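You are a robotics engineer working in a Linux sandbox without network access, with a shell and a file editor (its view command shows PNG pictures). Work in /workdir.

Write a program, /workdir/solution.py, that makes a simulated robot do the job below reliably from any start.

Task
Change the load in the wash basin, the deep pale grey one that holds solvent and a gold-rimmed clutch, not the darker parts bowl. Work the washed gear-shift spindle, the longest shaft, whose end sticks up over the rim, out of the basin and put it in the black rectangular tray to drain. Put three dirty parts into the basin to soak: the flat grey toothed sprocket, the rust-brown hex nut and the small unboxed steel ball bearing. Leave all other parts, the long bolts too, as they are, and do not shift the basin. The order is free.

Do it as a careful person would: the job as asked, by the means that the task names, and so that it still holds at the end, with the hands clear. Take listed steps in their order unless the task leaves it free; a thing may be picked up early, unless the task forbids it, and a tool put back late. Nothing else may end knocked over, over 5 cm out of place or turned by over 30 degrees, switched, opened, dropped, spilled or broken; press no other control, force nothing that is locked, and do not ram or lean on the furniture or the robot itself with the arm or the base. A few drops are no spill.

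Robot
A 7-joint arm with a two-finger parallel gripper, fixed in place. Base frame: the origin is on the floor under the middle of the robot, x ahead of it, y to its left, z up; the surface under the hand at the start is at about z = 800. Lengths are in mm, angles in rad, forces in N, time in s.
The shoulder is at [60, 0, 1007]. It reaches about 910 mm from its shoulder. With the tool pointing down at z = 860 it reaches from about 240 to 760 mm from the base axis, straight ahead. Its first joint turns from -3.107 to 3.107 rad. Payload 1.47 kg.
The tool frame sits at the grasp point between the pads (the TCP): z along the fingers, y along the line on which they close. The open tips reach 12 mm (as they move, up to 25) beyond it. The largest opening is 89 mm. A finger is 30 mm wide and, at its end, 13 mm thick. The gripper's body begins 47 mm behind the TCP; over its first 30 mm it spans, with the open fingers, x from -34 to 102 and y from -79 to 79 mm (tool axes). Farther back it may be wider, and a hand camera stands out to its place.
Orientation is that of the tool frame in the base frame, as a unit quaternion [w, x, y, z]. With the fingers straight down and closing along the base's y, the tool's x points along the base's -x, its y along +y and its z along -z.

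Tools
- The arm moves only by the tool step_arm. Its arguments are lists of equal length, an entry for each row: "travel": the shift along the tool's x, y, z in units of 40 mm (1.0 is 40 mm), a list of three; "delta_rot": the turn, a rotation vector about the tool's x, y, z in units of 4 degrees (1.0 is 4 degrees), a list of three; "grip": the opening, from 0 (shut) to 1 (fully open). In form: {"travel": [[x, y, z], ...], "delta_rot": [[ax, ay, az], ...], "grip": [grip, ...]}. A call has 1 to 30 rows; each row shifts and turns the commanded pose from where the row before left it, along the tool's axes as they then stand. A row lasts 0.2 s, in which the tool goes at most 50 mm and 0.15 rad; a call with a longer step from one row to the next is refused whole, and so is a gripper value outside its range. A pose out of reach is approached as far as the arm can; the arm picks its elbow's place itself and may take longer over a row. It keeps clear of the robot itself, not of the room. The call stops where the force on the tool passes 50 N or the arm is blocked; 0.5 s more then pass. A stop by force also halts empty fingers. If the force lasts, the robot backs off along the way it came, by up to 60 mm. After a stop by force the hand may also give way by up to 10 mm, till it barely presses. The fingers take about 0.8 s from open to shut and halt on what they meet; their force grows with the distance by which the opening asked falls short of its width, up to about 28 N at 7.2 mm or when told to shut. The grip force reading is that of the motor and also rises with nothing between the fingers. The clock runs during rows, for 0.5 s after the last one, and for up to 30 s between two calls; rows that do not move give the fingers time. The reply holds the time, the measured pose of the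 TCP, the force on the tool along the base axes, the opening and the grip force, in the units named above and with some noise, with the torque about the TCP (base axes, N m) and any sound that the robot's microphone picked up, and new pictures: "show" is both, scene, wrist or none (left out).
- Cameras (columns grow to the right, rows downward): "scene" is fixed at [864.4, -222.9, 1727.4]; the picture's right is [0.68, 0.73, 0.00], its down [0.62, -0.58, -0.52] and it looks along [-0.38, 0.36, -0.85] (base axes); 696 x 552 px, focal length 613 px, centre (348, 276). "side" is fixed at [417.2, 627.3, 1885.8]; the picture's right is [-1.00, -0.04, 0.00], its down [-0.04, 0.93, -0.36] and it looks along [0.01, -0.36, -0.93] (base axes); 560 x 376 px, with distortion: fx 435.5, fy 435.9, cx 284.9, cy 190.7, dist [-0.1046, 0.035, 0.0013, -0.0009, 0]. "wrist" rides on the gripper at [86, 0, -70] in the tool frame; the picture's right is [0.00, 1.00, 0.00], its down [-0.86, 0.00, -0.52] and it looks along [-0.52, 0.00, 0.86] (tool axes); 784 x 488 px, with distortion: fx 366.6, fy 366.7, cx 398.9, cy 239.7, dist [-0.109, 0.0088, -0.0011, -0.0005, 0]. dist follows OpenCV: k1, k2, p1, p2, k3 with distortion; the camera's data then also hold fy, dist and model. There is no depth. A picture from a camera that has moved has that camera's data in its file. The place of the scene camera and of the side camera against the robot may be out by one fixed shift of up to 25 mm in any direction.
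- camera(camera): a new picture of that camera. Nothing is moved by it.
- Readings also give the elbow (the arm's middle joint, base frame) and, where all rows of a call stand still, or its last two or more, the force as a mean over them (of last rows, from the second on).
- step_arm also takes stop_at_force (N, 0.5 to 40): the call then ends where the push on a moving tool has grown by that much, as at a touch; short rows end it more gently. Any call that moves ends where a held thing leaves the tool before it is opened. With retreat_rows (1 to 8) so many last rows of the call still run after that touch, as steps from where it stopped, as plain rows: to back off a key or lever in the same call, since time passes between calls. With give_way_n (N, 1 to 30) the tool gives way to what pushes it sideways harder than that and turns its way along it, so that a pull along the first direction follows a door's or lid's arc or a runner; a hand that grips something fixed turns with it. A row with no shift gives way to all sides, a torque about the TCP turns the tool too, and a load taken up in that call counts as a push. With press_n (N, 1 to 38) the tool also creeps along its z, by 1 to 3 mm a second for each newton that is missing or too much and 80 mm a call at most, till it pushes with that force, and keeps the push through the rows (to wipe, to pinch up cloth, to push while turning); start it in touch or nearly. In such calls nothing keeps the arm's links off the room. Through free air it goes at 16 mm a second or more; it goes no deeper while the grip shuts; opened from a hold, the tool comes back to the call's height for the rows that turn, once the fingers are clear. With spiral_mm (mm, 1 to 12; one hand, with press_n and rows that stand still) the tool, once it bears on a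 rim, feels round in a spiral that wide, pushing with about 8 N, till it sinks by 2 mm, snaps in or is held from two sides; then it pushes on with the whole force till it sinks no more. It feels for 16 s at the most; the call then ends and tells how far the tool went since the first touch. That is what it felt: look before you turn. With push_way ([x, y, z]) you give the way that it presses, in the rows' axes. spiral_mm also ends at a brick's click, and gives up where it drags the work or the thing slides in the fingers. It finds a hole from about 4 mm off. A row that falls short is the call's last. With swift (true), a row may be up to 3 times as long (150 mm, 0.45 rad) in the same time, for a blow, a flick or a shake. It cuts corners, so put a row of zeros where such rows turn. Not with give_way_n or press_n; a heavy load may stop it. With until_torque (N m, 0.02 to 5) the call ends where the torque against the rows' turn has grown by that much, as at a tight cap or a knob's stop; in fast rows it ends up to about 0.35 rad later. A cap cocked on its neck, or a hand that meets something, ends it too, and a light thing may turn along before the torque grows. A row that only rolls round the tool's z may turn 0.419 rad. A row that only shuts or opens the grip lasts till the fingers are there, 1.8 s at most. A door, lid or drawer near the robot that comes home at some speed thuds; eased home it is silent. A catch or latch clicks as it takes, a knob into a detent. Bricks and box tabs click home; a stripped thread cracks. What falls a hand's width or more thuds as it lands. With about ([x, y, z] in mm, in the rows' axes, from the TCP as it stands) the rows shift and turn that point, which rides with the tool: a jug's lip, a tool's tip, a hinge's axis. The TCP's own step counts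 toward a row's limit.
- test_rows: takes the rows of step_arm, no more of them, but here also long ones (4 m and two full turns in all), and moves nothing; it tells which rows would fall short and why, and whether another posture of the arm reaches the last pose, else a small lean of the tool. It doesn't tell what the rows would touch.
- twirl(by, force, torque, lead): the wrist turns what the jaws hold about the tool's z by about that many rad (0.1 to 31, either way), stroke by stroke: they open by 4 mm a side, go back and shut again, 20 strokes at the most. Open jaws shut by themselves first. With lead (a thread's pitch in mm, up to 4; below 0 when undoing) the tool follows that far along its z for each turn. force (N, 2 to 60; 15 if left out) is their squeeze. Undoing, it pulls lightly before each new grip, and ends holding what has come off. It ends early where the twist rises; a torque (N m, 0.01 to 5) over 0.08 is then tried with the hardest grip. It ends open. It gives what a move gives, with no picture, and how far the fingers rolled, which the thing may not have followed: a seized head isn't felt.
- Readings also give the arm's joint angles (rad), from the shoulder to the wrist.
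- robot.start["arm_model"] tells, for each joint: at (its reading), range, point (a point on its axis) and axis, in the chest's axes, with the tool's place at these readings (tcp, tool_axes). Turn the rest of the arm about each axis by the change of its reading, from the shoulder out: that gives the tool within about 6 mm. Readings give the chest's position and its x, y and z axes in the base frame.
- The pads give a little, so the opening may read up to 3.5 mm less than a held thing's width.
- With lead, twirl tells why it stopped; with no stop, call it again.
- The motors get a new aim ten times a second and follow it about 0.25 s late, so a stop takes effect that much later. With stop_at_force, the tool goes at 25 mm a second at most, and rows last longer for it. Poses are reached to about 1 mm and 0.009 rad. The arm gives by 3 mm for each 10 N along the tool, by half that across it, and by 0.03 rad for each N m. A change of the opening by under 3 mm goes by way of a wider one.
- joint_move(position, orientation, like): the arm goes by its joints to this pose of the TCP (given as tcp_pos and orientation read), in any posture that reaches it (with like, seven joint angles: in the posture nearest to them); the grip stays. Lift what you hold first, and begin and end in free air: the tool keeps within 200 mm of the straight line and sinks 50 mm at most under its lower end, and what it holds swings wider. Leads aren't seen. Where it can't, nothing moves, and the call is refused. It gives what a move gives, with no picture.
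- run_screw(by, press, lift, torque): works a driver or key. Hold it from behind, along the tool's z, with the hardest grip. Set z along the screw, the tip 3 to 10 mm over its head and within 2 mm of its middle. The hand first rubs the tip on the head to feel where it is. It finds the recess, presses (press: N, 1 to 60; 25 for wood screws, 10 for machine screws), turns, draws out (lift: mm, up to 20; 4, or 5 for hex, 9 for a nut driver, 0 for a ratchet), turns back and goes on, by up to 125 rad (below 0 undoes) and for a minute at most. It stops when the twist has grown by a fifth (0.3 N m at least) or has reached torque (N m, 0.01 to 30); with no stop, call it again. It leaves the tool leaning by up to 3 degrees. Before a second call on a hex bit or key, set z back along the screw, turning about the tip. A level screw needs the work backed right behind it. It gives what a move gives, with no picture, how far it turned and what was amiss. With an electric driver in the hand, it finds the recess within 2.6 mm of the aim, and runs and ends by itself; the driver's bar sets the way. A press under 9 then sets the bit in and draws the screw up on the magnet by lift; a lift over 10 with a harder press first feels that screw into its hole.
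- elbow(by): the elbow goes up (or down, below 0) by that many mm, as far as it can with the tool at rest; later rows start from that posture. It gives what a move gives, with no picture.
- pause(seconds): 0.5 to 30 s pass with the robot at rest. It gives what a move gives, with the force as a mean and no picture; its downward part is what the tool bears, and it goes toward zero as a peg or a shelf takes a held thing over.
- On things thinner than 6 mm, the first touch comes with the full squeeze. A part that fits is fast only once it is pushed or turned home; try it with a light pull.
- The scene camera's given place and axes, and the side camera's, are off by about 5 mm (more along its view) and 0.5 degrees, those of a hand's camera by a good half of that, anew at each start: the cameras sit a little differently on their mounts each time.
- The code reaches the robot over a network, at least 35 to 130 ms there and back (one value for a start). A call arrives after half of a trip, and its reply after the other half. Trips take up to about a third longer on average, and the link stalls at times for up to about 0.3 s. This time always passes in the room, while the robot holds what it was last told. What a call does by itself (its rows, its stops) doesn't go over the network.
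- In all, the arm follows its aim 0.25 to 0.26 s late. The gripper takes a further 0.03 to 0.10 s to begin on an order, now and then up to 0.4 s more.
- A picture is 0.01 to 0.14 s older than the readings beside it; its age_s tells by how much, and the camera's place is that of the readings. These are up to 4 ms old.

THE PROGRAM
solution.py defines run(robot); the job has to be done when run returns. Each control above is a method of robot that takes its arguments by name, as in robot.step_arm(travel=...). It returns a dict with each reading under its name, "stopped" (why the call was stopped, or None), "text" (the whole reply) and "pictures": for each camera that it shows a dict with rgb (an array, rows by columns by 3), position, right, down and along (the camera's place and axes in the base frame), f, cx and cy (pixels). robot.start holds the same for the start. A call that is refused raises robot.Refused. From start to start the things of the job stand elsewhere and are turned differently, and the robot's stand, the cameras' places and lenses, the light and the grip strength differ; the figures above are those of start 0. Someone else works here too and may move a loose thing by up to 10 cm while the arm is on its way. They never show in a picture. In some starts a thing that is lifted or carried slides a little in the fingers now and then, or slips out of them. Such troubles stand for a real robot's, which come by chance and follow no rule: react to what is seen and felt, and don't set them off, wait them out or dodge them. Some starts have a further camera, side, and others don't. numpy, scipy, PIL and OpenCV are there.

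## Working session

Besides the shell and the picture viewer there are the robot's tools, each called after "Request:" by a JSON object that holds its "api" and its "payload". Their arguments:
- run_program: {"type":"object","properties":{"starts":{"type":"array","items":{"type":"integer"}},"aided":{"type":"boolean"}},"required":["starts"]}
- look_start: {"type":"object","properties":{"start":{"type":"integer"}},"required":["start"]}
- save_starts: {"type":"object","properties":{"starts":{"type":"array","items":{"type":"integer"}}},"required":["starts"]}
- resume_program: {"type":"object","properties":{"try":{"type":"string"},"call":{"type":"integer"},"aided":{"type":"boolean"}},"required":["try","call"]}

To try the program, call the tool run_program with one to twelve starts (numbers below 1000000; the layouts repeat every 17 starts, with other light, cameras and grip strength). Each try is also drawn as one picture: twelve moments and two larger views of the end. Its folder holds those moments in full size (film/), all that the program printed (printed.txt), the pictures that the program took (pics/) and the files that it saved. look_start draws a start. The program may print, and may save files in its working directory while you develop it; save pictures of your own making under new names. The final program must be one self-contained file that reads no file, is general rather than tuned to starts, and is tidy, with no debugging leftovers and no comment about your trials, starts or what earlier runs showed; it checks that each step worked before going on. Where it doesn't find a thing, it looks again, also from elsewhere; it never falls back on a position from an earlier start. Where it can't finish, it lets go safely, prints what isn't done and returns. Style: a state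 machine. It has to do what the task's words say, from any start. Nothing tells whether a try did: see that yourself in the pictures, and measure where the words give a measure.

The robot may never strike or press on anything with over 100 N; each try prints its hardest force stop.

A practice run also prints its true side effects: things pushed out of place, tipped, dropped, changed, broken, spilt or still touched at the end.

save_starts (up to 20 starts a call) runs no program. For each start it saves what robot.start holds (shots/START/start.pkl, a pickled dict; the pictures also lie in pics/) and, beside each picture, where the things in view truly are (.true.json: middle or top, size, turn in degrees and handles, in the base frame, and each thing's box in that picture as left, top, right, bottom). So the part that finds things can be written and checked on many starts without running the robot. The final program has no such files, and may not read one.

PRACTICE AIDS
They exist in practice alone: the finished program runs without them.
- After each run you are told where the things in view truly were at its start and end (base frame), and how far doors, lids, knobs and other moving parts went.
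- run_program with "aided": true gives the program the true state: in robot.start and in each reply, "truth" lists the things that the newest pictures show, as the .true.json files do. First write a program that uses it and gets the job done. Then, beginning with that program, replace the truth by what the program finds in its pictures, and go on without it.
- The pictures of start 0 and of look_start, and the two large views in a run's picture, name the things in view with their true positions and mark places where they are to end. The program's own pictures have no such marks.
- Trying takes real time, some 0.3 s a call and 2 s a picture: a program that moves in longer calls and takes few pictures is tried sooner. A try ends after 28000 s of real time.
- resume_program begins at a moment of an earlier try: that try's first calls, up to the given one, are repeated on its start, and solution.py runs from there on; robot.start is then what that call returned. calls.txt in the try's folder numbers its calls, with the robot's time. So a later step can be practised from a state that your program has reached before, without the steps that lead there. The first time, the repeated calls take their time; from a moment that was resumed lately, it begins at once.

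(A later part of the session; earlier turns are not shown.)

```bash
cd /workdir/dev; cat src/c_find.py
```

```text
# ---------------------------------------------------------------- the things: shapes and finders

def cylinder_gap(points, centre, axis, radius, half_length):
    """Signed distance from points to a solid cylinder."""
    offset = points - centre
    along = offset @ axis
    out = np.sqrt(np.maximum(dot(offset, offset) - along ** 2, 0)) - radius
    over = np.abs(along) - half_length
    return np.hypot(np.maximum(out, 0), np.maximum(over, 0)) + np.minimum(np.maximum(out, over), 0)


def wall_gap(out, height, foot, top, rim_width):
    """Distance to a flaring wall with a rolled rim, in its cross-section (outward, upward)."""
    dx, dz = np.subtract(top, foot)
    share = np.clip(((out - foot[0]) * dx + (height - foot[1]) * dz) / (dx * dx + dz * dz), 0, 1)
    wall = np.hypot(out - foot[0] - share * dx, height - foot[1] - share * dz) - 2
    rim = np.hypot(out - np.clip(out, top[0] + 3, top[0] + rim_width - 5), height - top[1]) - 5
    return np.minimum(wall, rim)


@dataclass
class Basin:
    """The wash basin; origin is the middle of its foot."""
    origin: np.ndarray
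    RIM, HEIGHT, FLOOR_RADIUS, FLOOR = 121.0, 92.0, 89.0, 4.0
    OUTLINE = joined(circle(121.2, 90.8), circle(107.8, 92.5), circle(94.5, 14))

    def radius_of(self, points):
        return np.linalg.norm((points - self.origin)[..., :2], axis=-1)

    def encloses(self, point):
        return self.radius_of(point) < self.FLOOR_RADIUS + 2

    def gap(self, points):
        radius, height = self.radius_of(points), points[..., 2] - self.origin[2]
        return np.minimum(wall_gap(radius, height, (91, 2), (111, 87), 11),
                          np.maximum(height - self.FLOOR, radius - self.FLOOR_RADIUS))

    def refit(self, views):
        points, tangents = self.OUTLINE
        shift, score = fit_outline(
            views, lambda rows, _: (points + self.origin + np.insert(rows, 2, 0, 1)[:, None], tangents),
            [0, 0], [4, 4])
        return Basin(self.origin + np.append(shift, 0)), score

    def shown_by(self, view):
        points, tangents = self.OUTLINE
        return view.support(points[None] + self.origin, tangents, 2.5).mean() > 0.1


def basin_candidates(views):
    """Round vessels of the basin's size, the palest first."""
    chart = Chart(np.array([550, 0, BENCH + Basin.HEIGHT]), 750, 2.5)
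    found = []
    for view in views:
        for place, score in chart.peaks(chart.match(chart.edges(view), circle(Basin.RIM, 0, 200), 2), 150, 2):
            basin = Basin(place - Basin.HEIGHT * UP)
            wall = view.read(view.grey, basin.origin + circle(102, 70)[0][None])
            found.append((score * np.mean(wall) / np.mean(view.grey), basin))
    found.sort(key=lambda item: -item[0])
    distinct = []
    for _, basin in found:
        if all(other.radius_of(basin.origin) > 100 for other in distinct):
            distinct.append(basin)
    return distinct


@dataclass
class Clutch:
    """The clutch in the basin; centre is the middle of its gold rim."""
    centre: np.ndarray
    axis: np.ndarray

    def gap(self, points):
        return np.min([cylinder_gap(points, self.centre - depth * self.axis, self.axis, radius, half)
                       for depth, radius, half in ((18, 56, 13), (5, 53, 5), (0, 28, 10))], 0)


def find_clutch(views, basin):
    """Fits the gold rim, first by its colour and then by its edges. None if there is no such rim."""
    def ring(rows, outline):
        axes = turned(np.insert(rows[:, 3:], 2, 0, 1))
        return placed(outline[0], rows[:, :3], axes), outline[1] @ np.swapaxes(axes, 1, 2)

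    gold = []
    for view in views:
        yellow = 3 * (view.rgb[..., 1] - view.rgb[..., 2]) / (view.rgb.sum(2) + 30)
        yellow -= np.median(view.read(yellow, basin.origin + circle(106, 75)[0][None]))
        gold.append(cv2.GaussianBlur(np.clip(yellow / 0.1 - 0.8, 0, 1) * np.clip(view.grey / 45 - 0.9, 0, 1), (0, 0), 5))

    def cost(rows):
        points = ring(rows, circle(46, 0, 30))[0]
        return -np.mean([view.read(layer, points).mean(-1) for view, layer in zip(views, gold)], 0)

    middle, span = np.r_[basin.origin + 50 * UP, 0, 0], np.array([55, 55, 35, 50, 50])
    guess, misfit = explore(cost, middle - span, middle + span)
    if misfit > -0.45:
        return None
    rim = joined(circle(53.2), circle(39))
    row, _ = fit_outline(views, lambda rows, _: ring(rows, rim), guess, [1.5] * 5)
    return Clutch(row[:3], turned(np.append(row[3:], 0))[:, 2])


def rounded_rectangle(half_x, half_y, corner, height, step=9):
    pieces = []
    for quarter, (sx, sy) in enumerate(((1, 1), (-1, 1), (-1, -1), (1, -1))):
        angles = 90 * quarter + np.array([22.5, 45, 67.5])
        middle = np.array([sx * (half_x - corner), sy * (half_y - corner), height])
        pieces.append((middle + corner * heading(angles), heading(angles + 90)))
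    for side in (1, -1):
        for a, b in (((side * half_x, corner - half_y, height), (side * half_x, half_y - corner, height)),
                     ((corner - half_x, side * half_y, height), (half_x - corner, side * half_y, height))):
            pieces.append(straight(a, b, step))
    return joined(*pieces)


@dataclass
class Tray:
    """The drain tray; origin is the middle of its floor, and the long sides run along its y."""
    origin: np.ndarray
    axes: np.ndarray
    HALF, CORNER, HEIGHT = np.array([110.0, 161.0]), 22.0, 47.0
    OUTLINE = joined(rounded_rectangle(121, 171, 27, 45), rounded_rectangle(111, 161.5, 23, 0))

    def section(self, points):
        """How far points lie outside the floor's edge, and how high above the floor."""
        local = (points - self.origin) @ self.axes
        past = np.abs(local[..., :2]) - (self.HALF - self.CORNER)
        out = np.linalg.norm(np.maximum(past, 0), axis=-1) + np.minimum(past.max(-1), 0) - self.CORNER
        return out, local[..., 2]

    def wall_gap(self, points):
        return wall_gap(*self.section(points), (2, 0), (12, 42), 13)

    def on_floor(self, points):
        """The points of the floor's plane straight under or over the given ones."""
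        return points - (self.section(points)[1] / self.axes[2, 2])[..., None] * UP

    def holds(self, points):
        out, height = self.section(points)
        return out.max() < 8 and height.max() < self.HEIGHT + 10

    def shown_by(self, view):
        points, tangents = self.OUTLINE
        return view.support(placed(points, self.origin, self.axes)[None], tangents @ self.axes.T, 4.0).mean() > 0.1

    def walls(self):
        """The corners of the walls and rim, in short pieces."""
        corners = self.HALF * np.array([(1, 1), (-1, 1), (-1, -1), (1, -1), (1, 1)])
        foot = np.vstack([segment(a, b, 40)[:-1] for a, b in zip(corners, corners[1:])])
        rings = [np.insert(foot * (1 + out / self.HALF), 2, height, axis=1)
                 for out, height in ((-3, 0), (10, self.HEIGHT), (25, self.HEIGHT), (25, self.HEIGHT - 8))]
        sections = placed(np.stack(rings, 1), self.origin, self.axes)
        return np.hstack([sections, np.roll(sections, 1, 0)])

    def refit(self, views, spread=3.0):
        def outline(rows, _):
            axes = turned(rows[:, 3:]) @ self.axes
            return (placed(self.OUTLINE[0], self.origin + rows[:, :3], axes),
                    self.OUTLINE[1] @ np.swapaxes(axes, 1, 2))
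        row, score = fit_outline(views, outline, np.zeros(6), spread * np.array([1, 1, 1, 0.6, 0.6, 0.4]),
                                 (4, 2, 1))
        return Tray(self.origin + row[:3], turned(row[3:]) @ self.axes), score


def tray_candidates(views):
    """Rectangles of the tray's size, the clearest first."""
    chart = Chart(np.array([550, 0, BENCH + 5 + Tray.HEIGHT]), 750, 3)
    field = sum(chart.edges(view) for view in views)
    field /= np.maximum(sum(view.read(view.clear, chart.places) for view in views), 1)[..., None]
    points, tangents = rounded_rectangle(126, 176, 32, 0, 3)
    best, best_yaw = np.zeros((2, *field.shape[:2]))
    for yaw in range(-90, 90, 3):
        axes = turned(yaw * UP)
        score = chart.match(field, (points @ axes.T, tangents @ axes.T), 4)
        best, best_yaw = np.maximum(best, score), np.where(score > best, yaw, best_yaw)
    return [Tray(place - Tray.HEIGHT * UP, turned(chart.at(best_yaw, place[None, None])[0, 0] * UP))
            for place, _ in chart.peaks(best, 120, 3)]


@dataclass
class Spindle:
    """The spindle; origin is its plain end, its x runs to the splined end and its z along the hooked arm."""
    origin: np.ndarray
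    axes: np.ndarray
    LENGTH, COLLAR, RADIUS, COLLAR_RADIUS, ARM = 230.0, 169.0, 6.3, 8.3, 40.0
    BONES = np.vstack([segment((4, 0, 0), (226, 0, 0), 9), segment((168, 0, 9), (168, 0, 36), 9), [(150, 0, 31)]])

    def bones(self):
        """Points along shaft and arm; the metal lies within about RADIUS of them."""
        return placed(self.BONES, self.origin, self.axes)

    def point(self, along):
        return self.origin + along * self.axes[:, 0]

    def gap(self, points):
        return np.min([np.linalg.norm(points - bone, axis=-1) for bone in self.bones()], 0) - self.RADIUS - 1

    def shown_by(self, view):
        return spindle_scores([view], self.origin[None], self.axes[None, :, 0], 3.0)[0] > 0.05


def shaft_marks(first, last, radius, step, weight):
    """Rows of (along, sideways, towards the eye, 1 if the edge runs crosswise, weight) for a shaft's sides."""
    return [(s, side * radius, 0, 0, weight) for s in np.arange(first, last, step) for side in (1, -1)]


def shoulder_marks(along, radius):
    return [(along, k * radius, radius * np.sqrt(1 - k * k), 1, 1) for k in (-0.5, 0, 0.5)]


# An outline counts for a shaft; edges that run on beside or beyond it count against it.
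ANY_SHAFT = shaft_marks(-48, 49, 6.3, 12, 1) + shaft_marks(-48, 49, 12, 12, -0.7)
PLAIN_HALF = (shaft_marks(5, 98, 6.6, 10, 1) + shaft_marks(5, 98, 14, 20, -1)
              + shoulder_marks(0, 3) + shaft_marks(-28, -6, 6.3, 10, -2))
SPLINED_HALF = (shaft_marks(102, 158, 6.3, 6, 1.5) + shaft_marks(102, 158, 10.5, 12, -2)
                + shoulder_marks(160, 8.3) + shaft_marks(162, 179, 8.3, 5, 1.5) + shoulder_marks(179, 8.3)
                + shaft_marks(184, 230, 5.5, 6, 1.5) + shaft_marks(184, 230, 9.5, 12, -2)
                + shoulder_marks(230, 2) + shaft_marks(237, 260, 5.5, 10, -2))


def shaft_scores(views, origin, direction, blur, marks):
    """How well the views show the marks on shafts with these origins and directions (0 to 1)."""
    marks, total = np.array(marks), 0
    for view in views:
        across = unit(np.cross(direction, origin - view.eye))
        frame = np.stack([direction, across, np.cross(direction, across)], -2)
        points, tangents = origin[:, None] + marks[:, :3] @ frame, frame[:, marks[:, 3].astype(int)]
        total += np.maximum(view.support(points, tangents, blur), 0) @ marks[:, 4]
    return total / len(views) / np.maximum(marks[:, 4], 0).sum()


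def spindle_scores(views, origin, direction, blur):
    """Both halves of the spindle must show; a shorter shaft matches only one."""
    plain, splined = (shaft_scores(views, origin, direction, blur, half) for half in (PLAIN_HALF, SPLINED_HALF))
    return 0.15 * plain + 0.45 * splined + 0.4 * np.minimum(plain, splined)


def shaft_lines(views, centre, radius):
    """Guesses for the spindle's axis, from pairs of straight edges in two views: points and directions."""
    edges = []
    for view in views:
        lines = cv2.createLineSegmentDetector().detect((16 * np.sqrt(view.grey)).astype(np.uint8))[0]
        if lines is None:
            continue
        lines = lines.reshape(-1, 2, 2)
        lines = lines[ndimage.map_coordinates(view.clear, lines.mean(1).T[::-1], order=0) > 0]
        lines = lines[np.argsort(-np.linalg.norm(lines[:, 0] - lines[:, 1], axis=1))[:90]]
        if len(lines):
            edges.append((view, view.rays(lines).reshape(-1, 2, 3)))
    points, directions = [np.zeros((0, 3))], [np.zeros((0, 3))]
    for (one, a), (two, b) in itertools.combinations(edges, 2):
        i, j, side_a, side_b = (index.ravel() for index in np.meshgrid(range(len(a)), range(len(b)), (1, -1), (1, -1)))
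        na, nb = unit(np.cross(a[:, 0], a[:, 1]))[i], unit(np.cross(b[:, 0], b[:, 1]))[j]
        direction = np.cross(na, nb)
        keep = np.linalg.norm(direction, axis=1) > 0.12
        i, j, side_a, side_b, na, nb = (x[keep] for x in (i, j, side_a, side_b, na, nb))
        direction, middle = unit(direction[keep]), unit(a[i].sum(1))
        eye = one.eye + Spindle.RADIUS * side_a[:, None] * na
        point = eye + middle * ((dot(nb, two.eye - eye) + Spindle.RADIUS * side_b) / dot(nb, middle))[:, None]
        keep = ((np.linalg.norm((point - centre)[:, :2], axis=1) < radius) & (np.abs(direction[:, 2]) < 0.85)
                & (point[:, 2] > BENCH - 5) & (point[:, 2] < BENCH + 140)
                & (dot(unit(point - two.eye), unit(b[j].sum(1))) > 0.93))
        points.append(point[keep])
        directions.append(direction[keep])
    return np.vstack(points), np.vstack(directions)


def refit_spindle(views, origin, direction, spread=2.0):
    def line(rows):
        way = unit(direction + rows[:, 3:] / 80)
        return origin + 150 * direction + rows[:, :3] - 150 * way, way

    row = np.zeros(6)
    for blur, size in ((1.6, spread), (1.0, spread / 2)):
        row, misfit = minimise(lambda rows: -spindle_scores(views, *line(rows), blur), row, [size] * 6, 10, 90)
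    return -misfit, *(x[0] for x in line(row[None]))


def with_arm(views, origin, direction):
    """The spindle on this axis, turned so that its hooked arm fits the views, and how well that fits."""
    down = unit(np.cross(direction, np.cross(direction, UP)))
    arms = turned(np.arange(-108, 109, 4)[:, None] * direction) @ down
    axes = np.stack([np.broadcast_to(direction, arms.shape), np.cross(arms, direction), arms], -1)
    corners = np.array([(160.5, 0, 9), (160.5, 0, 27), (144, 0, 26), (144, 0, 33),
                        (160, 0, 38), (172, 0, 37), (174, 0, 9)])
    points, tangents = joined(*[straight(a, b, 3) for a, b in zip(corners, corners[1:])])
    points = placed(points, origin, axes)
    support, seen = 0, 0.3
    for view in views:
        face_on = np.abs(axes[:, :, 1] @ unit(origin + Spindle.COLLAR * direction - view.eye))
        support += face_on * view.support(points, tangents @ np.swapaxes(axes, 1, 2), 1.6).mean(1)
        seen += face_on
    score = support / seen - (points[..., 2].min(1) < BENCH - 4)
    best = np.argmax(score - 0.1 * arms[:, 2])
    return Spindle(origin, axes[best]), score[best]


def find_spindle(views, centre, radius, least_score):
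    """The spindle within a radius of a place, from three or more views; None if it isn't there."""
    points, directions = shaft_lines(views, centre, radius)
    if not len(points):
        return None
    strong = shaft_scores(views, points[:30000], directions[:30000], 1.6, ANY_SHAFT)
    slide = np.tile(np.arange(0, Spindle.LENGTH, 4.0), 2)[:, None]
    signs = np.repeat([1, -1], len(slide) // 2)[:, None]
    guesses = []
    for k in np.argsort(-strong)[:120]:
        way = signs * directions[k]
        origin = points[k] - slide * way
        scores = spindle_scores(views, origin, way, 1.6)
        guesses.append((scores.max(), origin[scores.argmax()], way[scores.argmax()]))
    guesses.sort(key=lambda guess: -guess[0])
    fits = []
    for _, origin, direction in guesses[:8]:
        score, origin, direction = refit_spindle(views, origin, direction)
        spindle, arm_score = with_arm(views, origin, direction)
        fits.append((score + 0.3 * arm_score, score, spindle))
    _, score, spindle = max(fits, key=lambda fit: fit[0])
    return spindle if score > least_score else None


def spindle_leads(changes, basin, near):
    """The middles of the largest patches near a place, outside the basin, that views show to have changed."""
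    chart = Chart(near * [1, 1, 0] + (BENCH + 15) * UP, 330, 3)
    changed = np.max([view.read(view.clear, chart.places) for view in changes], 0) > 0.5
    labels, count = ndimage.label(changed & (basin.radius_of(chart.places) > Basin.RIM))
    spots = sorted((chart.places[labels == k + 1] for k in range(count)), key=len, reverse=True)
    return [places.mean(0) for places in spots[:3] if len(places) * chart.step ** 2 > 1500]
```

```bash
cd /workdir/dev; cat src/d_parts.py src/f_arm.py
```

```text
def polar_kernel(chart, radius):
    ticks = np.arange(-int(radius / chart.step) - 1, int(radius / chart.step) + 2) * chart.step
    x, y = np.meshgrid(ticks, ticks)
    return np.hypot(x, y), np.arctan2(y, x)


def band(distance, radius, width):
    weight = np.exp(-((distance - radius) / width) ** 2)
    return weight / weight.sum()


def filtered(layer, kernel):
    return cv2.filter2D(layer, -1, kernel.astype(np.float32))


def rings(*radii):
    return joined(*[circle(radius, 0, 120) for radius in radii])


def sprocket_likeness(chart, view):
    """Edges that zigzag fourteen times round a hub with concentric edges."""
    field = chart.edges(view)
    distance, angle = polar_kernel(chart, 34)
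    rim = band(distance, 27.8, 2.2)
    teeth = np.hypot(*(filtered(field[..., 1], rim * wave * np.cos(2 * angle))
                       - filtered(field[..., 0], rim * wave * np.sin(2 * angle))
                       for wave in (np.cos(14 * angle), np.sin(14 * angle))))
    hub = chart.match(field, rings(9.5, 9.5, 13.5, 22), 0.8)
    return np.minimum(3 * teeth, 1.3 * teeth + 0.7 * hub)


def bearing_likeness(chart, view):
    """Two bright races with a duller shield between them, and nothing concentric beyond."""
    light = np.log(view.read(view.grey, chart.places) + 10)
    distance, _ = polar_kernel(chart, 18)
    shield = filtered(light, band(distance, 11.7, 1))
    races = np.minimum(*(filtered(light, band(distance, radius, 0.8)) - shield for radius in (8.6, 14.6)))
    field = chart.edges(view)
    round_edges = np.minimum(chart.match(field, rings(7.3, 9.8), 0.8), chart.match(field, rings(13.7, 16), 0.8))
    beyond = np.maximum(chart.match(field, rings(22), 1), 0)
    rusty = filtered(rust_layer(chart, view), band(distance, 9, 2))
    return 0.8 * round_edges - 0.3 * beyond + 0.3 * np.tanh(races / 0.06) - 0.6 * rusty


def rust_layer(chart, view):
    rgb = view.read(view.rgb, chart.places)
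    red, green, blue = np.moveaxis(rgb, -1, 0) / (rgb.mean(2) + 20)
    orange = np.minimum(red - green - 0.5 * np.maximum(green - blue - 0.2, 0), 3 * (green - blue))
    return np.clip(orange / 0.15 - 0.7, 0, 1)


def nut_likeness(chart, view):
    """A rust-coloured patch of the nut's size that stands alone."""
    rust = rust_layer(chart, view)
    distance, _ = polar_kernel(chart, 28)
    bore = chart.match(chart.edges(view), rings(5.5, 5.5, 10.8), 0.6)
    patch = filtered(rust, band(distance, 7.5, 2.5))
    return patch * (0.7 + 0.4 * bore) - 2 * filtered(rust, band(distance, 24, 3))


def toothed(root, tip, teeth):
    """Points and tangents of a level, toothed outline."""
    angles = np.arange(4 * teeth + 1) * 90 / teeth
    corners = np.resize([root, root, tip, tip], len(angles))[:, None] * heading(angles)
    return (corners[1:] + corners[:-1]) / 2, unit(np.diff(corners, axis=0))


def face_rings(*radii):
    return joined(*[circle(radius, 0, 16) for radius in radii])


@dataclass(frozen=True, eq=False)
class Part:
    """A dirty part. A convincing likeness names it anywhere, a plausible one near where it was last.

    A part whose likeness holds only while it lies flat has the outlines of its rim and its face as well.
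    """
    name: str
    width: float
    thickness: float
    narrowest: float
    likeness: object
    convincing: float
    plausible: float
    rim: tuple = None
    face: tuple = None

    def shape(self, axis):
        """Points round the part, from its centre."""
        points = np.vstack([circle(self.width / 2, side * self.thickness / 2, 12)[0] for side in (1, -1)])
        return Rotation.align_vectors([axis], [UP])[0].apply(points)


PARTS = (Part("sprocket", 60.0, 7.0, 50.0, sprocket_likeness, 0.42, 0.33, toothed(26, 29.7, 14), face_rings(9.5, 13.5, 22)),
         Part("ball bearing", 32.0, 9.0, 26.0, bearing_likeness, 0.62, 0.58, circle(16, 0, 24), face_rings(7.3, 9.8, 13.7)),
         Part("hex nut", 23.0, 12.0, 9.0, nut_likeness, 0.62, 0.42))


def sightings(part, view, centre, half, step):
    """Places where one view shows something like the part: (likeness, the middle of its top), best first."""
    chart = Chart(centre, half + part.width / 2, step)
    steep = unit(view.eye - chart.places)[..., 2] > 0.62
    inside = np.abs(chart.places - centre).max(-1) <= half
    score = part.likeness(chart, view) * view.read(view.clear, chart.places) * (steep & inside)
    return [(value, place) for place, value in chart.peaks(score, 30, 4)]


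def part_leads(part, views, basin):
    """The likeliest places for the part outside the basin, from views over the bench."""
    seen = [found for view in views for x, y in itertools.product((-200, 200), repeat=2)
            for found in sightings(part, view, view.eye * [1, 1, 0] + [x, y, BENCH + 13], 200, 1.0)]
    leads = []
    for score, place in sorted(seen, key=lambda found: -found[0]):
        if (score > 0.7 * part.plausible and not basin.encloses(place)
                and all(np.linalg.norm(place - lead) > 30 for lead in leads)):
            leads.append(place)
    return leads[:4]


def changed_spots(part, changes, basin, near):
    """Places outside the basin where views agree on a change of the part's size; those near a place count most."""
    chart = Chart(near * [1, 1, 0] + (BENCH + 15) * UP, 400, 2.0)
    disc = polar_kernel(chart, part.width / 2)[0] < part.width / 2
    votes = sum(view.read(cv2.erode(view.clear, np.ones((9, 9))), chart.places) for view in changes)
    voters = sum(view.read(np.ones_like(view.clear), chart.places) for view in changes)
    distance = np.linalg.norm((chart.places - near)[..., :2], axis=-1)
    score = filtered((votes / (voters + 1)) ** 2, disc / disc.sum()) / (1 + distance / 200)
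    outside = basin.radius_of(chart.places) > Basin.RIM - 20
    return [place for place, value in chart.peaks(score * outside, 50, 4) if value > 0.02]


def locate_part(part, views, near, half):
    """The part's likeness and the middle of its top, from views that look at it from different sides."""
    def crossing(view, points, height):
        return view.eye + (points - view.eye) * ((height - view.eye[2]) / (points[..., 2] - view.eye[2]))[..., None]

    best = (-1.0, near)
    for level in near[2] + np.arange(0, 95, 15):
        chart = Chart(near * [1, 1, 0] + level * UP, half + 50, 0.5)
        layers = [part.likeness(chart, view) * view.read(view.clear, chart.places) for view in views]
        inside = np.linalg.norm((chart.places - near)[..., :2], axis=-1) < half
        for first, layer in zip(views, layers):
            for place, _ in chart.peaks(layer * inside, 20, 2):
                line = crossing(first, place, np.arange(max(level - 10, near[2] - 4), level + 10, 0.5))
                score = np.mean([chart.at(other, crossing(view, line, level)[None])[0]
                                 for view, other in zip(views, layers)], 0)
                best = max(best, (score.max(), line[score.argmax()]), key=lambda found: found[0])
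    return best


def pose_scores(part, views, centres, axes, blur):
    """How well the views show the part in each of some poses: its rims, its near face and the streaks on its side.

    Edges must show both lengthwise and crosswise, which those of a long, straight thing do not.
    """
    rim, face = ([vectors @ np.swapaxes(axes, 1, 2) for vectors in outline] for outline in (part.rim, part.face))
    axis = axes[:, None, :, 2]
    total = weight = 0
    for view in views:
        toward = unit(view.eye - centres)[:, None]
        facing, on_side = dot(toward, axis), np.clip(2 * dot(toward, unit(rim[0])), 0, 1)
        to_face, lengthwise = np.sign(facing)[..., None] * part.thickness / 2 * axis, unit(np.cross(axis, toward))
        for (points, tangents), shift, seen in ((rim, to_face, 1), (rim, -to_face, on_side), (face, to_face, np.abs(facing)),
                                                ((rim[0], axis), 0, on_side * (1 - np.abs(facing)))):
            share = dot(tangents, lengthwise) ** 2 / (1.001 - dot(tangents, toward) ** 2)
            weights = np.stack([share, 1 - share]) * seen
            total += (weights * view.support(centres[:, None] + shift + points, tangents, blur)).sum(-1)
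            weight += weights.sum(-1)
    return 0.6 * (total / weight).min(0) + 0.4 * (total / weight).mean(0)


def fallen_part(part, views, foot, half):
    """The part in any pose over a place of the surface: how well it fits, its centre and its upward axis."""
    def poses(rows):
        axes = turned(rows[:, 3:] * [1, 1, 0]) @ turned(rows[:, 3:] * UP)
        resting = (part.thickness * np.abs(axes[:, 2, 2]) + part.width * np.hypot(*axes[:, 2, :2].T)) / 2
        return foot + np.column_stack([rows[:, :2], resting + np.abs(rows[:, 2]) - 3]), axes

    def cost(blur):
        return lambda rows: -pose_scores(part, views, *poses(rows), blur)

    tried = np.random.default_rng(0).uniform([-half, -half, 0, -90, -90, 0], [half, half, 1, 90, 90, 360], (15000, 6))
    tried[:, 2] = 2 + 25 * tried[:, 2] ** 3
    fits = list(zip(tried, np.concatenate([cost(2.5)(rows) for rows in np.array_split(tried, 40)])))
    for keep, blur, spread in ((24, 2.5, 1.0), (8, 1.6, 1.0), (3, 1.0, 0.4)):
        fits = [minimise(cost(blur), row, spread * np.array([2.5, 2.5, 2.5, 12, 12, 10]), 7, 70)
                for row, _ in sorted(fits, key=lambda fit: fit[1])[:keep]]
    row, misfit = min(fits, key=lambda fit: fit[1])
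    centre, axes = (x[0] for x in poses(row[None]))
    return -misfit, centre, axes[:, 2] * np.sign(axes[2, 2])


def clutter(chart, views):
    """Where something lies on the chart's surface: sharp edges that every view puts at the same place."""
    agreed = np.full(chart.places.shape[:2], np.inf)
    for view in views:
        rgb = view.read(view.rgb, chart.places)
        light = np.sqrt(rgb.mean(2) + 10)
        sharp = 0
        for layer in (light, (rgb[..., 0] - rgb[..., 2]) / light):
            fine, coarse = (cv2.GaussianBlur(layer, (0, 0), blur / chart.step) for blur in (0.8, 2.5))
            sharp = np.maximum(sharp, np.abs(fine - coarse))
        hidden = ndimage.binary_dilation(view.read(view.clear, chart.places) < 0.99, iterations=7)
        agreed = np.minimum(agreed, np.where(hidden, np.inf, ndimage.maximum_filter(sharp, int(3 / chart.step))))
    return patches(ndimage.binary_closing((agreed > 0.16) & np.isfinite(agreed), iterations=2), 70 / chart.step ** 2)


def basin_floor(chart, views, soaking):
    """How fully the basin's floor is taken (0 to 1): bare floor is dark, and thin things show faintly.

    soaking gives the place of each part that has been put there; under the solvent it looks dark too.
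    """
    brush = cv2.getStructuringElement(cv2.MORPH_ELLIPSE, (int(13 / chart.step) | 1,) * 2)
    taken = 1.0
    for view in views:
        light = np.log(cv2.GaussianBlur(view.read(view.grey, chart.places), (0, 0), 0.7 / chart.step) + 6)
        faint = light - cv2.morphologyEx(light, cv2.MORPH_OPEN, brush) > 0.22
        bright = (light > np.percentile(light, 12) + 0.8) | (view.read(view.clear, chart.places) < 0.99)
        taken = np.minimum(taken, cv2.morphologyEx(np.maximum(0.25 * faint, bright), cv2.MORPH_CLOSE, brush))
    for part, place in soaking.items():
        taken[np.linalg.norm((chart.places - place)[..., :2], axis=-1) < part.width / 2] = 1.0
    return taken


def newcomer(part, basin, views, earlier):
    """Where a patch of the part's size has changed most in or on the basin, and by how much.

    The views agree on a thing only at its own height, and not at all on the solvent's ripples.
    """
    found = []
    for height in range(12, 110, 8):
        chart = Chart(basin.origin + height * UP, 150, 1.0)
        now, then = (np.log([cv2.GaussianBlur(view.read(view.rgb, chart.places), (0, 0), 1) + 15 for view in seen])
                     for seen in (views, earlier))
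        clear = np.array([view.read(view.clear, chart.places) > 0.99 for view in views])
        inside = basin.radius_of(chart.places) < 90 + 0.4 * height
        change = np.median((now - then) * clear[..., None], 0)
        change = np.clip(change - np.median(change[inside], 0), -0.7, 0.7)
        disc = polar_kernel(chart, part.width / 2)[0] < part.width / 2
        strength = np.abs(filtered(change, disc / disc.sum())).max(2)
        found += chart.peaks(strength * inside * (1 - 0.002 * height), 30, 1)
    return max(found, key=lambda item: item[1])


# ---------------------------------------------------------------- the arm

class Hindered(Exception):
    """A move that should have been free did not reach its end."""


class Slipped(Exception):
    """The held thing has left the fingers."""


class Arm:
    """Moves, grips and looks, in the base frame. A pose is a place and a matrix of axes."""

    def __init__(self, robot):
        self.robot, self.reading = robot, robot.start
        self.aim = self.pose
        self.asked_opening = FULL_OPENING
        self.holding = False
        self.camera_offset = np.zeros(3)

    @property
    def pose(self):
        w, x, y, z = self.reading["orientation"]
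        return np.array(self.reading["tcp_pos"], float), Rotation.from_quat([x, y, z, w]).as_matrix()

    @property
    def opening(self):
        return self.reading["opening"]

    @property
    def joints(self):
        return self.reading["joint angles"]

    @property
    def stopped(self):
        return self.reading["stopped"] or ""

    def check_hold(self):
        if self.holding and (self.opening < 3 or "left the tool" in self.stopped):
            self.holding = False
            raise Slipped

    def step(self, poses, **options):
        """One call with a row for each pose. The aim follows the robot's commanded pose."""
        rows = list(zip([self.aim] + poses, poses))
        self.reading = self.robot.step_arm(
            travel=[((goal - place) @ axes / 40).tolist() for (place, axes), (goal, _) in rows],
            delta_rot=[(turn_between(axes, goal) / 4).tolist() for (_, axes), (_, goal) in rows],
            grip=[self.asked_opening / FULL_OPENING] * len(rows), **options)
        if self.stopped or "out of reach" in self.reading["text"]:
            way = [pose for start, goal in rows for pose in between(start, goal, 12)]
            nearest = min(way, key=lambda pose: np.linalg.norm(pose[0] - self.pose[0]))
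            self.aim = nearest if "as was asked" in self.stopped else self.pose
        else:
            self.aim = poses[-1]
        self.check_hold()

    def follow(self, poses, pace=35.0, guard=None):
        """Goes through poses by pace mm a row. With a guard (N), tells whether a touch ended the move."""
        way = []
        for start, goal in zip([self.aim] + poses, poses):
            length, turn = np.linalg.norm(goal[0] - start[0]), np.linalg.norm(turn_between(start[1], goal[1]))
            way += between(start, goal, int(max(length / pace, turn / min(7, pace / 3))) + 1)
        for first in range(0, len(way), 30):
            self.step(way[first:first + 30], **({"stop_at_force": guard} if guard else {}))
            if guard and "force" in self.stopped:
                return True
            if self.stopped or "out of reach" in self.reading["text"]:
                raise Hindered
        return False

    def shift(self, by, pace=35.0, guard=None):
        place, axes = self.aim
        return self.follow([(place + by, axes)], pace, guard)

    def wipe(self, by, force):
        """Slides the finger tips along while they press with a force (N)."""
        place, axes = self.aim
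        self.step(between(self.aim, (place + by, axes), int(np.linalg.norm(by) / 3) + 1), press_n=force)
        self.aim = self.pose

    def roll_back(self):
        """Turns the last joint to the middle of its range."""
        place, axes = self.aim
        self.follow([(place, axes @ turned([0, 0, -np.degrees(self.joints[6])]))])

    def settle(self, pose, rolls=None):
        """Takes up a pose in free air exactly, in a posture like the present one or with the given rolling joints."""
        x, y, z, w = Rotation.from_matrix(pose[1]).as_quat().tolist()
        like = list(self.joints)
        if rolls is not None:
            like[::2] = np.radians(rolls).tolist()
        try:
            self.reading = self.robot.joint_move(position=pose[0].tolist(), orientation=[w, x, y, z], like=like)
        except self.robot.Refused:
            return
        self.aim = self.pose if self.stopped else pose
        self.check_hold()

    def open(self, opening):
        self.asked_opening, self.holding = opening, False
        self.step([self.aim])

    def shut(self):
        self.open(0.0)
        self.holding = self.opening > 3

    def shot(self):
        return self.robot.camera(camera="wrist")["pictures"]["wrist"], *self.pose

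    def look(self):
        return wrist_view(*self.shot(), self.opening, self.camera_offset)
```

```bash
cd /workdir/dev; cat src/e_plan.py
```

```text
# ---------------------------------------------------------------- planning

CARRY_LEVEL = BENCH + Basin.HEIGHT + 20
RELEASE_PLAY = 6.0
DRAG = 35.0


def short_of(limit, value):
    return np.maximum(limit - value, 0)


def grid(*choices):
    """All combinations of some choices, as one array for each."""
    return (values.ravel() for values in np.meshgrid(*choices))


def bearing_of(vector):
    return np.degrees(np.arctan2(vector[..., 1], vector[..., 0]))


class Clutter:
    """The distance to low things that lie on a chart's surface."""
    HEIGHT = 14.0

    def __init__(self, chart, taken):
        self.chart, self.distance = chart, np.full(taken.shape, 50.0)
        if taken.any():
            self.distance = (ndimage.distance_transform_edt(~taken) - ndimage.distance_transform_edt(taken)) * chart.step

    def beside(self, points):
        return self.chart.at(self.distance, points, outside=50.0)

    def gap(self, points):
        height = points[..., 2] - self.chart.at(self.chart.places[..., 2], points, outside=BENCH)
        return np.maximum(self.beside(points), height - self.HEIGHT)


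class Bench:
    """What is known of the work place, and the poses of the hand that suit it."""

    def __init__(self, shoulder):
        self.shoulder = shoulder
        self.basin = self.clutch = self.tray = None

    def outward(self, place):
        return bearing_of(place - self.shoulder)

    def twist(self, place, axes):
        """How far the camera's side of the hand is turned away from outward."""
        return (bearing_of(axes[..., 0]) - self.outward(place) + 180) % 360 - 180

    def strain(self, place, axes):
        """0 where the arm takes a pose with ease; it grows with each mm or degree beyond that."""
        along = axes[..., 2]
        wrist = place - 247 * along - self.shoulder
        height = dot(wrist, along)
        aside = np.linalg.norm(wrist - height[..., None] * along, axis=-1) - 76
        from_column = np.linalg.norm((wrist + self.shoulder)[..., :2], axis=-1)
        nearest = np.clip(280 - wrist[..., 2] / 4, 228, 262)
        return (short_of(7, 649 - np.hypot(height, aside)) + short_of(nearest, from_column)
                + short_of(np.abs(self.twist(place, axes)), 125)
                + short_of(BENCH + 205, wrist[..., 2] + self.shoulder[2]))

    def basin_gap(self, points):
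        return np.minimum(self.basin.gap(points), self.clutch.gap(points))

    def gap(self, points):
        """The distance to the basin, the clutch and the tray's walls."""
        return np.minimum(self.basin_gap(points), self.tray.wall_gap(points))

    def support(self, points):
        """The height of the surface under points: the tray's floor or the bench."""
        return np.where(self.tray.section(points)[0] < 8, self.tray.on_floor(points)[..., 2], BENCH)

    def chart(self, centre, half):
        """A chart that lies just over the surface."""
        chart = Chart(centre, half, 1.0)
        chart.places[..., 2] = self.support(chart.places) + 4
        return chart

    def vantage(self, target, ahead, left, above):
        """The hand's pose that shows a target to its camera from an offset, or from as near it as the arm likes."""
        compass = self.outward(target)
        shift, tip = grid(np.arange(-200.0, 101, 10), np.arange(-14.0, 15, 2))
        eyes = target + (ahead + shift)[:, None] * heading(compass) + left * heading(compass + 90) + above * UP
        axes = tool_axes(compass, 23 - np.degrees(np.arctan2(ahead + shift, above)) + tip)
        places = eyes - axes @ CAMERA_MOUNT
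        places[:, 2] = np.maximum(places[:, 2], CARRY_LEVEL + 30)
        best = np.argmin(self.strain(places, axes) + 0.1 * np.abs(shift) + 0.1 * np.abs(tip))
        return places[best], axes[best]

    def crossing(self, start, goal, body):
        """Poses that swing a body (points in the tool frame) from over start to over goal, above all things."""
        ends = []
        for place, axes in (start, goal):
            outward, tilt = self.outward(place), Rotation.align_vectors([axes[:, 2]], [-UP])[0]
            twist = self.twist(place, tilt.inv().as_matrix() @ axes)
            ends.append([outward, np.linalg.norm((place - self.shoulder)[:2]), place[2], outward + twist,
                         *tilt.as_rotvec(degrees=True)])
        poses = []
        for outward, radius, height, compass, *tilt in np.linspace(*ends, 5):
            axes = turned(tilt) @ tool_axes(compass, 0)
            height = max(height, CARRY_LEVEL - (body @ axes[2]).min())
            shifts = np.arange(-80.0, 41, 4)
            places = self.shoulder * [1, 1, 0] + (radius + shifts)[:, None] * heading(outward) + height * UP
            poses.append((places[np.argmin(self.strain(places, axes[None]) + 0.3 * np.abs(shifts))], axes))
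        return poses

    def way_up(self, place, axes, opening, load, girth):
        """Poses that take the hand and its load (points in the tool frame) up and clear of the basin."""
        hand, path, least = hand_shape(opening), [], np.inf
        for rise in (4, 6, 9, 12, 16, 20, 20, 25, 25, 25, 25):
            before = placed(load, place, axes)[:, 2]
            if path and before.min() - girth > CARRY_LEVEL:
                break

            def poses(rows):
                return place + rows[:, :3], turned(rows[:, 3:] / 3) @ axes

            def gaps(rows):
                return self.gap(placed(load, *poses(rows))) - girth, self.gap(placed(hand, *poses(rows))).min(1)

            def cost(rows):
                heights = placed(load, *poses(rows))[..., 2]
                of_load, of_hand = gaps(rows)
                return (0.03 * (short_of(10, of_load) ** 2).sum(1) + 0.1 * short_of(10, of_load.min(1)) ** 2
                        + 0.15 * short_of(9, of_hand) ** 2 + 2 * self.strain(*poses(rows))
                        + 3 * short_of(before.min() + rise, heights.min(1))
                        + 3 * short_of(rise / 3, (heights - before).min(1))
                        + 0.5 * (rows ** 2).sum(1) / rise)

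            row, _ = minimise(cost, [0, 0, rise, 0, 0, 0], [rise / 2] * 6, 10, 70)
            least = min(least, *(gap.min() for gap in gaps(row[None])))
            place, axes = (x[0] for x in poses(row[None]))
            path.append((place, axes))
        return path, least

    def spindle_grasp(self, spindle, opening, low_things):
        """The hand's pose round the collar or the bare shaft, and the least room on the way in."""
        hand, shaft = hand_shape(opening), spindle.axes[:, 0]
        arm = spindle.bones()[Spindle.BONES[:, 2] > 12]
        down = unit(np.cross(shaft, np.cross(shaft, UP)))
        forward = shaft * np.sign(shaft @ heading(self.outward(spindle.origin)) + 0.3)

        def poses(rows):
            along, depth, pitch, roll = rows.T
            straight_in = turned(roll[:, None] * shaft) @ down
            y = np.cross(straight_in, forward)
            z = unit(straight_in + np.tan(np.radians(pitch))[:, None] * forward)
            return spindle.origin + along[:, None] * shaft - depth[:, None] * z, np.stack([np.cross(y, z), y, z], -1)

        def room(rows):
            place, axes = poses(rows)
            points = placed(hand, place, axes)
            gaps = [self.gap(points - back * axes[:, None, :, 2]).min(1) for back in (0, 20, 50)]
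            fingers = points[:, hand[:, 2] > -45]
            gaps.append(np.min([np.linalg.norm(fingers - bone, axis=-1) for bone in arm], 0).min(1))
            gaps.append((points[..., 2] - self.support(points)).min(1) + 7)
            if low_things:
                gaps.append(low_things.gap(points).min(1) + 5)
            return np.min(gaps, 0)

        def cost(rows):
            along, depth, pitch, roll = rows.T
            place, axes = poses(rows)
            off_seat = np.minimum(short_of(113, along) + short_of(along, 128), short_of(np.abs(along - Spindle.COLLAR), 3))
            return (short_of(8, room(rows)) + self.strain(place, axes) + self.strain(place - 70 * axes[..., 2], axes)
                    + 0.15 * off_seat + 0.01 * np.abs(along - 113) + 0.25 * short_of(depth, 13) + short_of(12, depth)
                    + 0.03 * np.abs(pitch) + 0.01 * np.abs(roll))

        row, _ = explore(cost, [110, 12, -30, -45], [182, 20, 40, 45], 1250, 2)
        return *(x[0] for x in poses(row[None])), room(row[None])[0]

    def tray_berth(self, held, opening, low_things):
        """The hand's pose that sets the held spindle (given in the tool frame) down on bare tray floor."""
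        hand, tray = hand_shape(opening), self.tray
        at_rest = np.vstack([segment((0, 0, 0), (Spindle.LENGTH, 0, 0), 8),
                             [(s, side, 0) for s in (148, 160, 170) for side in (-10, 14, 26, 38)]])

        def layout(rows):
            x, y, yaw, swing = rows.T
            level = tray.axes @ turned(yaw[:, None] * UP)
            height = (Spindle.ARM - 3) * np.cos(np.radians(swing))
            slope = np.degrees(np.arcsin((height - 9) / Spindle.COLLAR))
            axes = level @ Rotation.from_euler("YX", np.stack([-slope, 180 + swing], -1), degrees=True).as_matrix()
            end = tray.origin + np.stack([x, y, 0 * x], -1) @ tray.axes.T - Spindle.LENGTH / 2 * level[..., 0]
            sided = level * np.stack([1 + 0 * x, np.sign(swing), 1 + 0 * x], -1)[:, None]
            tool = axes @ held.axes.T
            return placed(at_rest, end, sided), end + 11 * tray.axes[:, 2] - tool @ held.origin, tool

        def floor_cost(rows):
            prints = layout(rows)[0]
            room = np.minimum(low_things.beside(prints), -tray.section(prints)[0]) - Spindle.RADIUS
            return 2 * short_of(4, room.min(1)) + 0.3 * short_of(16, room.min(1)) + short_of(16, room).mean(1)

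        def cost(rows):
            _, place, axes = layout(rows)
            points = placed(hand, place, axes)
            room = np.min([tray.wall_gap(points), tray.section(points)[1] + 3, low_things.gap(points) + 3], 0).min(1)
            swing = np.abs(rows[:, 3])
            return (floor_cost(rows) + 2 * short_of(8, room) + self.strain(place, axes)
                    + 0.15 * short_of(55, swing) + short_of(25, swing) + short_of(swing, 75))

        tried = np.random.default_rng(0).uniform([-85, -70, 0, -1], [85, 70, 360, 1], (12000, 4))
        tried[:, 3] = 45 * np.sign(tried[:, 3])
        tried = tried[np.argsort(floor_cost(tried))[:250]]
        row, _ = min((minimise(cost, guess, [6, 6, 3, 6], 10, 70) for guess in tried[np.argsort(cost(tried))[:6]]),
                     key=lambda fit: fit[1])
        return tuple(x[0] for x in layout(row[None])[1:])

    def square_to(self, place, twist, lean):
        """Tool axes that are twisted and lean from square to the surface at a place; and its normal."""
        normal = self.tray.axes[:, 2] if self.support(place) > BENCH else UP
        return Rotation.align_vectors([normal], [UP])[0].as_matrix() @ tool_axes(self.outward(place) + twist, lean), normal

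    def roomiest(self, cost, hand, place, axes):
        """Among poses with their costs, the best once the room on the way in counts: its cost, index and room."""
        best = (np.inf, 0, 0.0)
        for rows in np.array_split(np.argsort(cost), len(cost) // 100):
            if cost[rows[0]] > best[0]:
                break
            points = placed(hand, place[rows], axes[rows])
            room = np.min([self.gap(points - back * axes[rows, None, :, 2]).min(1) for back in (0, 15, 40, 70)], 0)
            total = cost[rows] + 40 * (room < 1) + 2 * short_of(3, room) + 0.4 * short_of(8, room)
            best = min(best, *zip(total, rows, room))
        return best

    def part_grasp(self, part, foot, axis, low_things, failed):
        """The opening and the hand's pose round a part that stands at foot, and the least room on the way in."""
        leans = np.outer([3, 6, 10, 15, 20, 25, 30], [1, -1]).ravel()
        lean, twist, aside = grid([0, *leans], np.arange(-120, 121, 10), [0, -4, 4, -8, 8, -11, 11])
        axes, normal = self.square_to(foot, twist, lean)
        plans = []
        for play in (11, 7):
            opening = part.width + play
            hand = hand_shape(opening)
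            place = foot - axes[..., 2] * tip_reach(opening) + axes[..., 0] * aside[:, None]
            lift = -((placed(finger_shape(opening), place, axes) - foot) @ normal).min(1)
            place += lift[:, None] * normal
            swept = np.array([(x, side * y, tip_reach(opening)) for x in range(-15, 16, 5) for side in (1, -1)
                              for y in np.linspace(part.width / 2 + 2, opening / 2 + 12, 4)])
            beside = low_things.beside(placed(swept, place, axes))
            cost = (2 * short_of(3, beside).mean(1) + 0.3 * short_of(8, beside).mean(1)
                    + 0.5 * short_of(0, beside.min(1)) + self.strain(place, axes)
                    + 8 * lift / part.thickness + 5 * short_of(3, part.thickness - lift) + 0.01 * aside ** 2
                    + 8 * np.abs(axes[..., 1] @ (normal - UP)) + 30 * short_of(np.abs(axes[..., 1] @ axis), 0.12)
                    + 0.004 * np.abs(twist) + 0.15 * (11 - play))
            for direction in failed:
                cost += 4 * (axes[..., 1] @ direction) ** 8
            total, best, room = self.roomiest(cost, hand, place, axes)
            plans.append((total, opening, place[best], axes[best], room))
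        return min(plans, key=lambda plan: plan[0])[1:]

    def part_drag(self, part, top, low_things):
        """The pose that sets the shut finger tips on a hemmed-in part, the shift that draws it clear, and the room."""
        ways = heading(np.arange(0, 360, 15))
        track = top + ways[:, None] * np.linspace(5, DRAG + part.width / 2, 8)[:, None]
        way = ways[np.argmax(np.minimum(self.gap(track), low_things.beside(track) + 8).clip(max=45).mean(1))]
        lean, twist, off_middle = grid([0, -10, 10, -20, 20], np.arange(-120, 121, 10), part.width * np.arange(4) / 8)
        axes, normal = self.square_to(top, twist, lean)
        way = way - (way @ normal) * normal
        place = top + off_middle[:, None] * way - tip_reach(0) * axes[..., 2]
        cost = self.strain(place, axes) + 0.2 * off_middle + 0.3 * np.abs(lean) + 0.004 * np.abs(twist)
        _, best, room = self.roomiest(cost, hand_shape(0), place, axes)
        return place[best], axes[best], DRAG * way, room

    def way_off(self, body, place, axes):
        """Poses that lift hand and part to carrying height: slanting inward where the bench ends, else
        straight up, or back along the fingers from under a rim."""
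        points = placed(body, place, axes)
        rise = CARRY_LEVEL - points[:, 2].min()
        ways = [(15 * way, rise * way) for way in (UP, axes[:, 2] / axes[2, 2])]
        if np.linalg.norm(place[:2]) < 320:
            ways.insert(0, (15 * UP, rise * UP + (rise - 15) * heading(bearing_of(self.basin.origin - place))))
        low, high = max(ways, key=lambda way: min(self.gap(points + segment(*way, 8)[:, None]).min(), 6))
        return [(place + shift, axes) for shift in (low / 3, low, high)]

    def landing_cost(self, part, chart, taken):
        """For each place over the basin's floor, how badly a part that is let go there would fall and lie."""
        radius = part.width / 2
        under_clutch = np.min([self.clutch.gap(chart.places + rise * UP) for rise in range(0, 70, 10)], 0) < 1
        from_wall = Basin.FLOOR_RADIUS - self.basin.radius_of(chart.places)
        loose = taken * ((from_wall > 4) & ~ndimage.binary_dilation(under_clutch, iterations=6))
        beneath = polar_kernel(chart, radius)[0] < radius
        thin = ndimage.binary_dilation((loose > 0.1) & (loose < 0.5), iterations=3)
        frail = Clutter(chart, patches(thin, 1300 / chart.step ** 2))
        lying = 30 * filtered(loose, beneath / beneath.sum()) + 0.6 * short_of(23, frail.distance).clip(max=14)
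        for least, weight in ((0.5, 0.6), (0.1, 0.8)):
            room = Clutter(chart, patches(loose > least, 40)).distance - radius
            lying += weight * (np.minimum(short_of(2, room), 6) + 0.25 * short_of(14, room))
        slide = short_of(radius, from_wall)
        inward = unit((self.basin.origin - chart.places) * [1, 1, 0])
        on_clutch = short_of(radius + 1, Clutter(chart, under_clutch).distance)
        return (chart.at(lying, chart.places + slide[..., None] * inward) + 0.2 * slide
                + 5 * short_of(0.4 * radius, from_wall) + 0.6 * on_clutch + 0.03 * on_clutch ** 2)

    def relief(self, chart):
        """How low a point may come over each place of a chart and still keep clear of basin and clutch."""
        levels = np.arange(0, 125, 1.5)
        gaps = np.array([self.basin_gap(chart.places + level * UP) for level in levels])
        return [BENCH + 1 + ((gaps < margin) * levels[:, None, None]).max(0) for margin in (0.5, 3, 5)]

    def soaking_path(self, part, load, chart, taken):
        """The poses that lower a held part (load, in the tool frame) as near as can be to bare basin floor."""
        opening, middle = part.width + RELEASE_PLAY, load.mean(0)
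        body = np.vstack([hand_shape(opening), load])
        body = body[body[:, 2] > -100]
        landing = self.landing_cost(part, chart, taken)
        around = Chart(self.basin.origin, 135, 1.5)
        reliefs = self.relief(around)
        upright = tool_axes(self.outward(self.basin.origin), 0)

        def poses(rows, relief):
            axes = turned(rows[:, 2:] * [1, 1, 0]) @ turned(rows[:, 4:] * UP) @ upright
            place = self.basin.origin + np.insert(rows[:, :2], 2, 0, axis=1) - axes @ middle
            points = placed(body, place, axes)
            rise = (np.maximum(around.at(relief, points), BENCH + lowest) - points[..., 2]).max(1)
            return place + rise[:, None] * UP, axes

        def cost_over(relief):
            def cost(rows):
                place, axes = poses(rows, relief)
                spot = place + axes @ middle
                return (chart.at(landing, spot[None], 500.0)[0] + 0.16 * (spot[:, 2] - BENCH) + self.strain(place, axes)
                        + 0.002 * dot(rows[:, 2:4], rows[:, 2:4]) + 0.003 * np.abs(rows[:, 4]))
            return cost

        for lowest in (12, 45, 70, 110):
            fits = []
            for (spot, _), first in itertools.product(chart.peaks(-landing, 25, 4), (0, 2)):
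                guess, span = np.r_[(spot - self.basin.origin)[:2], 0, -20, 0], np.array([12, 12, 35, 30, 100])
                row, misfit = explore(cost_over(reliefs[first]), guess - span, guess + span, 4000, 2)
                for relief in reliefs[first + 1:]:
                    row, misfit = minimise(cost_over(relief), row, [3, 3, 3, 3, 5], 10)
                fits.append((misfit, row))
            _, row = min(fits, key=lambda fit: fit[0])
            release = tuple(x[0] for x in poses(row[None], reliefs[-1]))
            path, room = self.way_up(*release, opening, load, 0)
            if room > 2:
                break
        return path[::-1] + [release]
```

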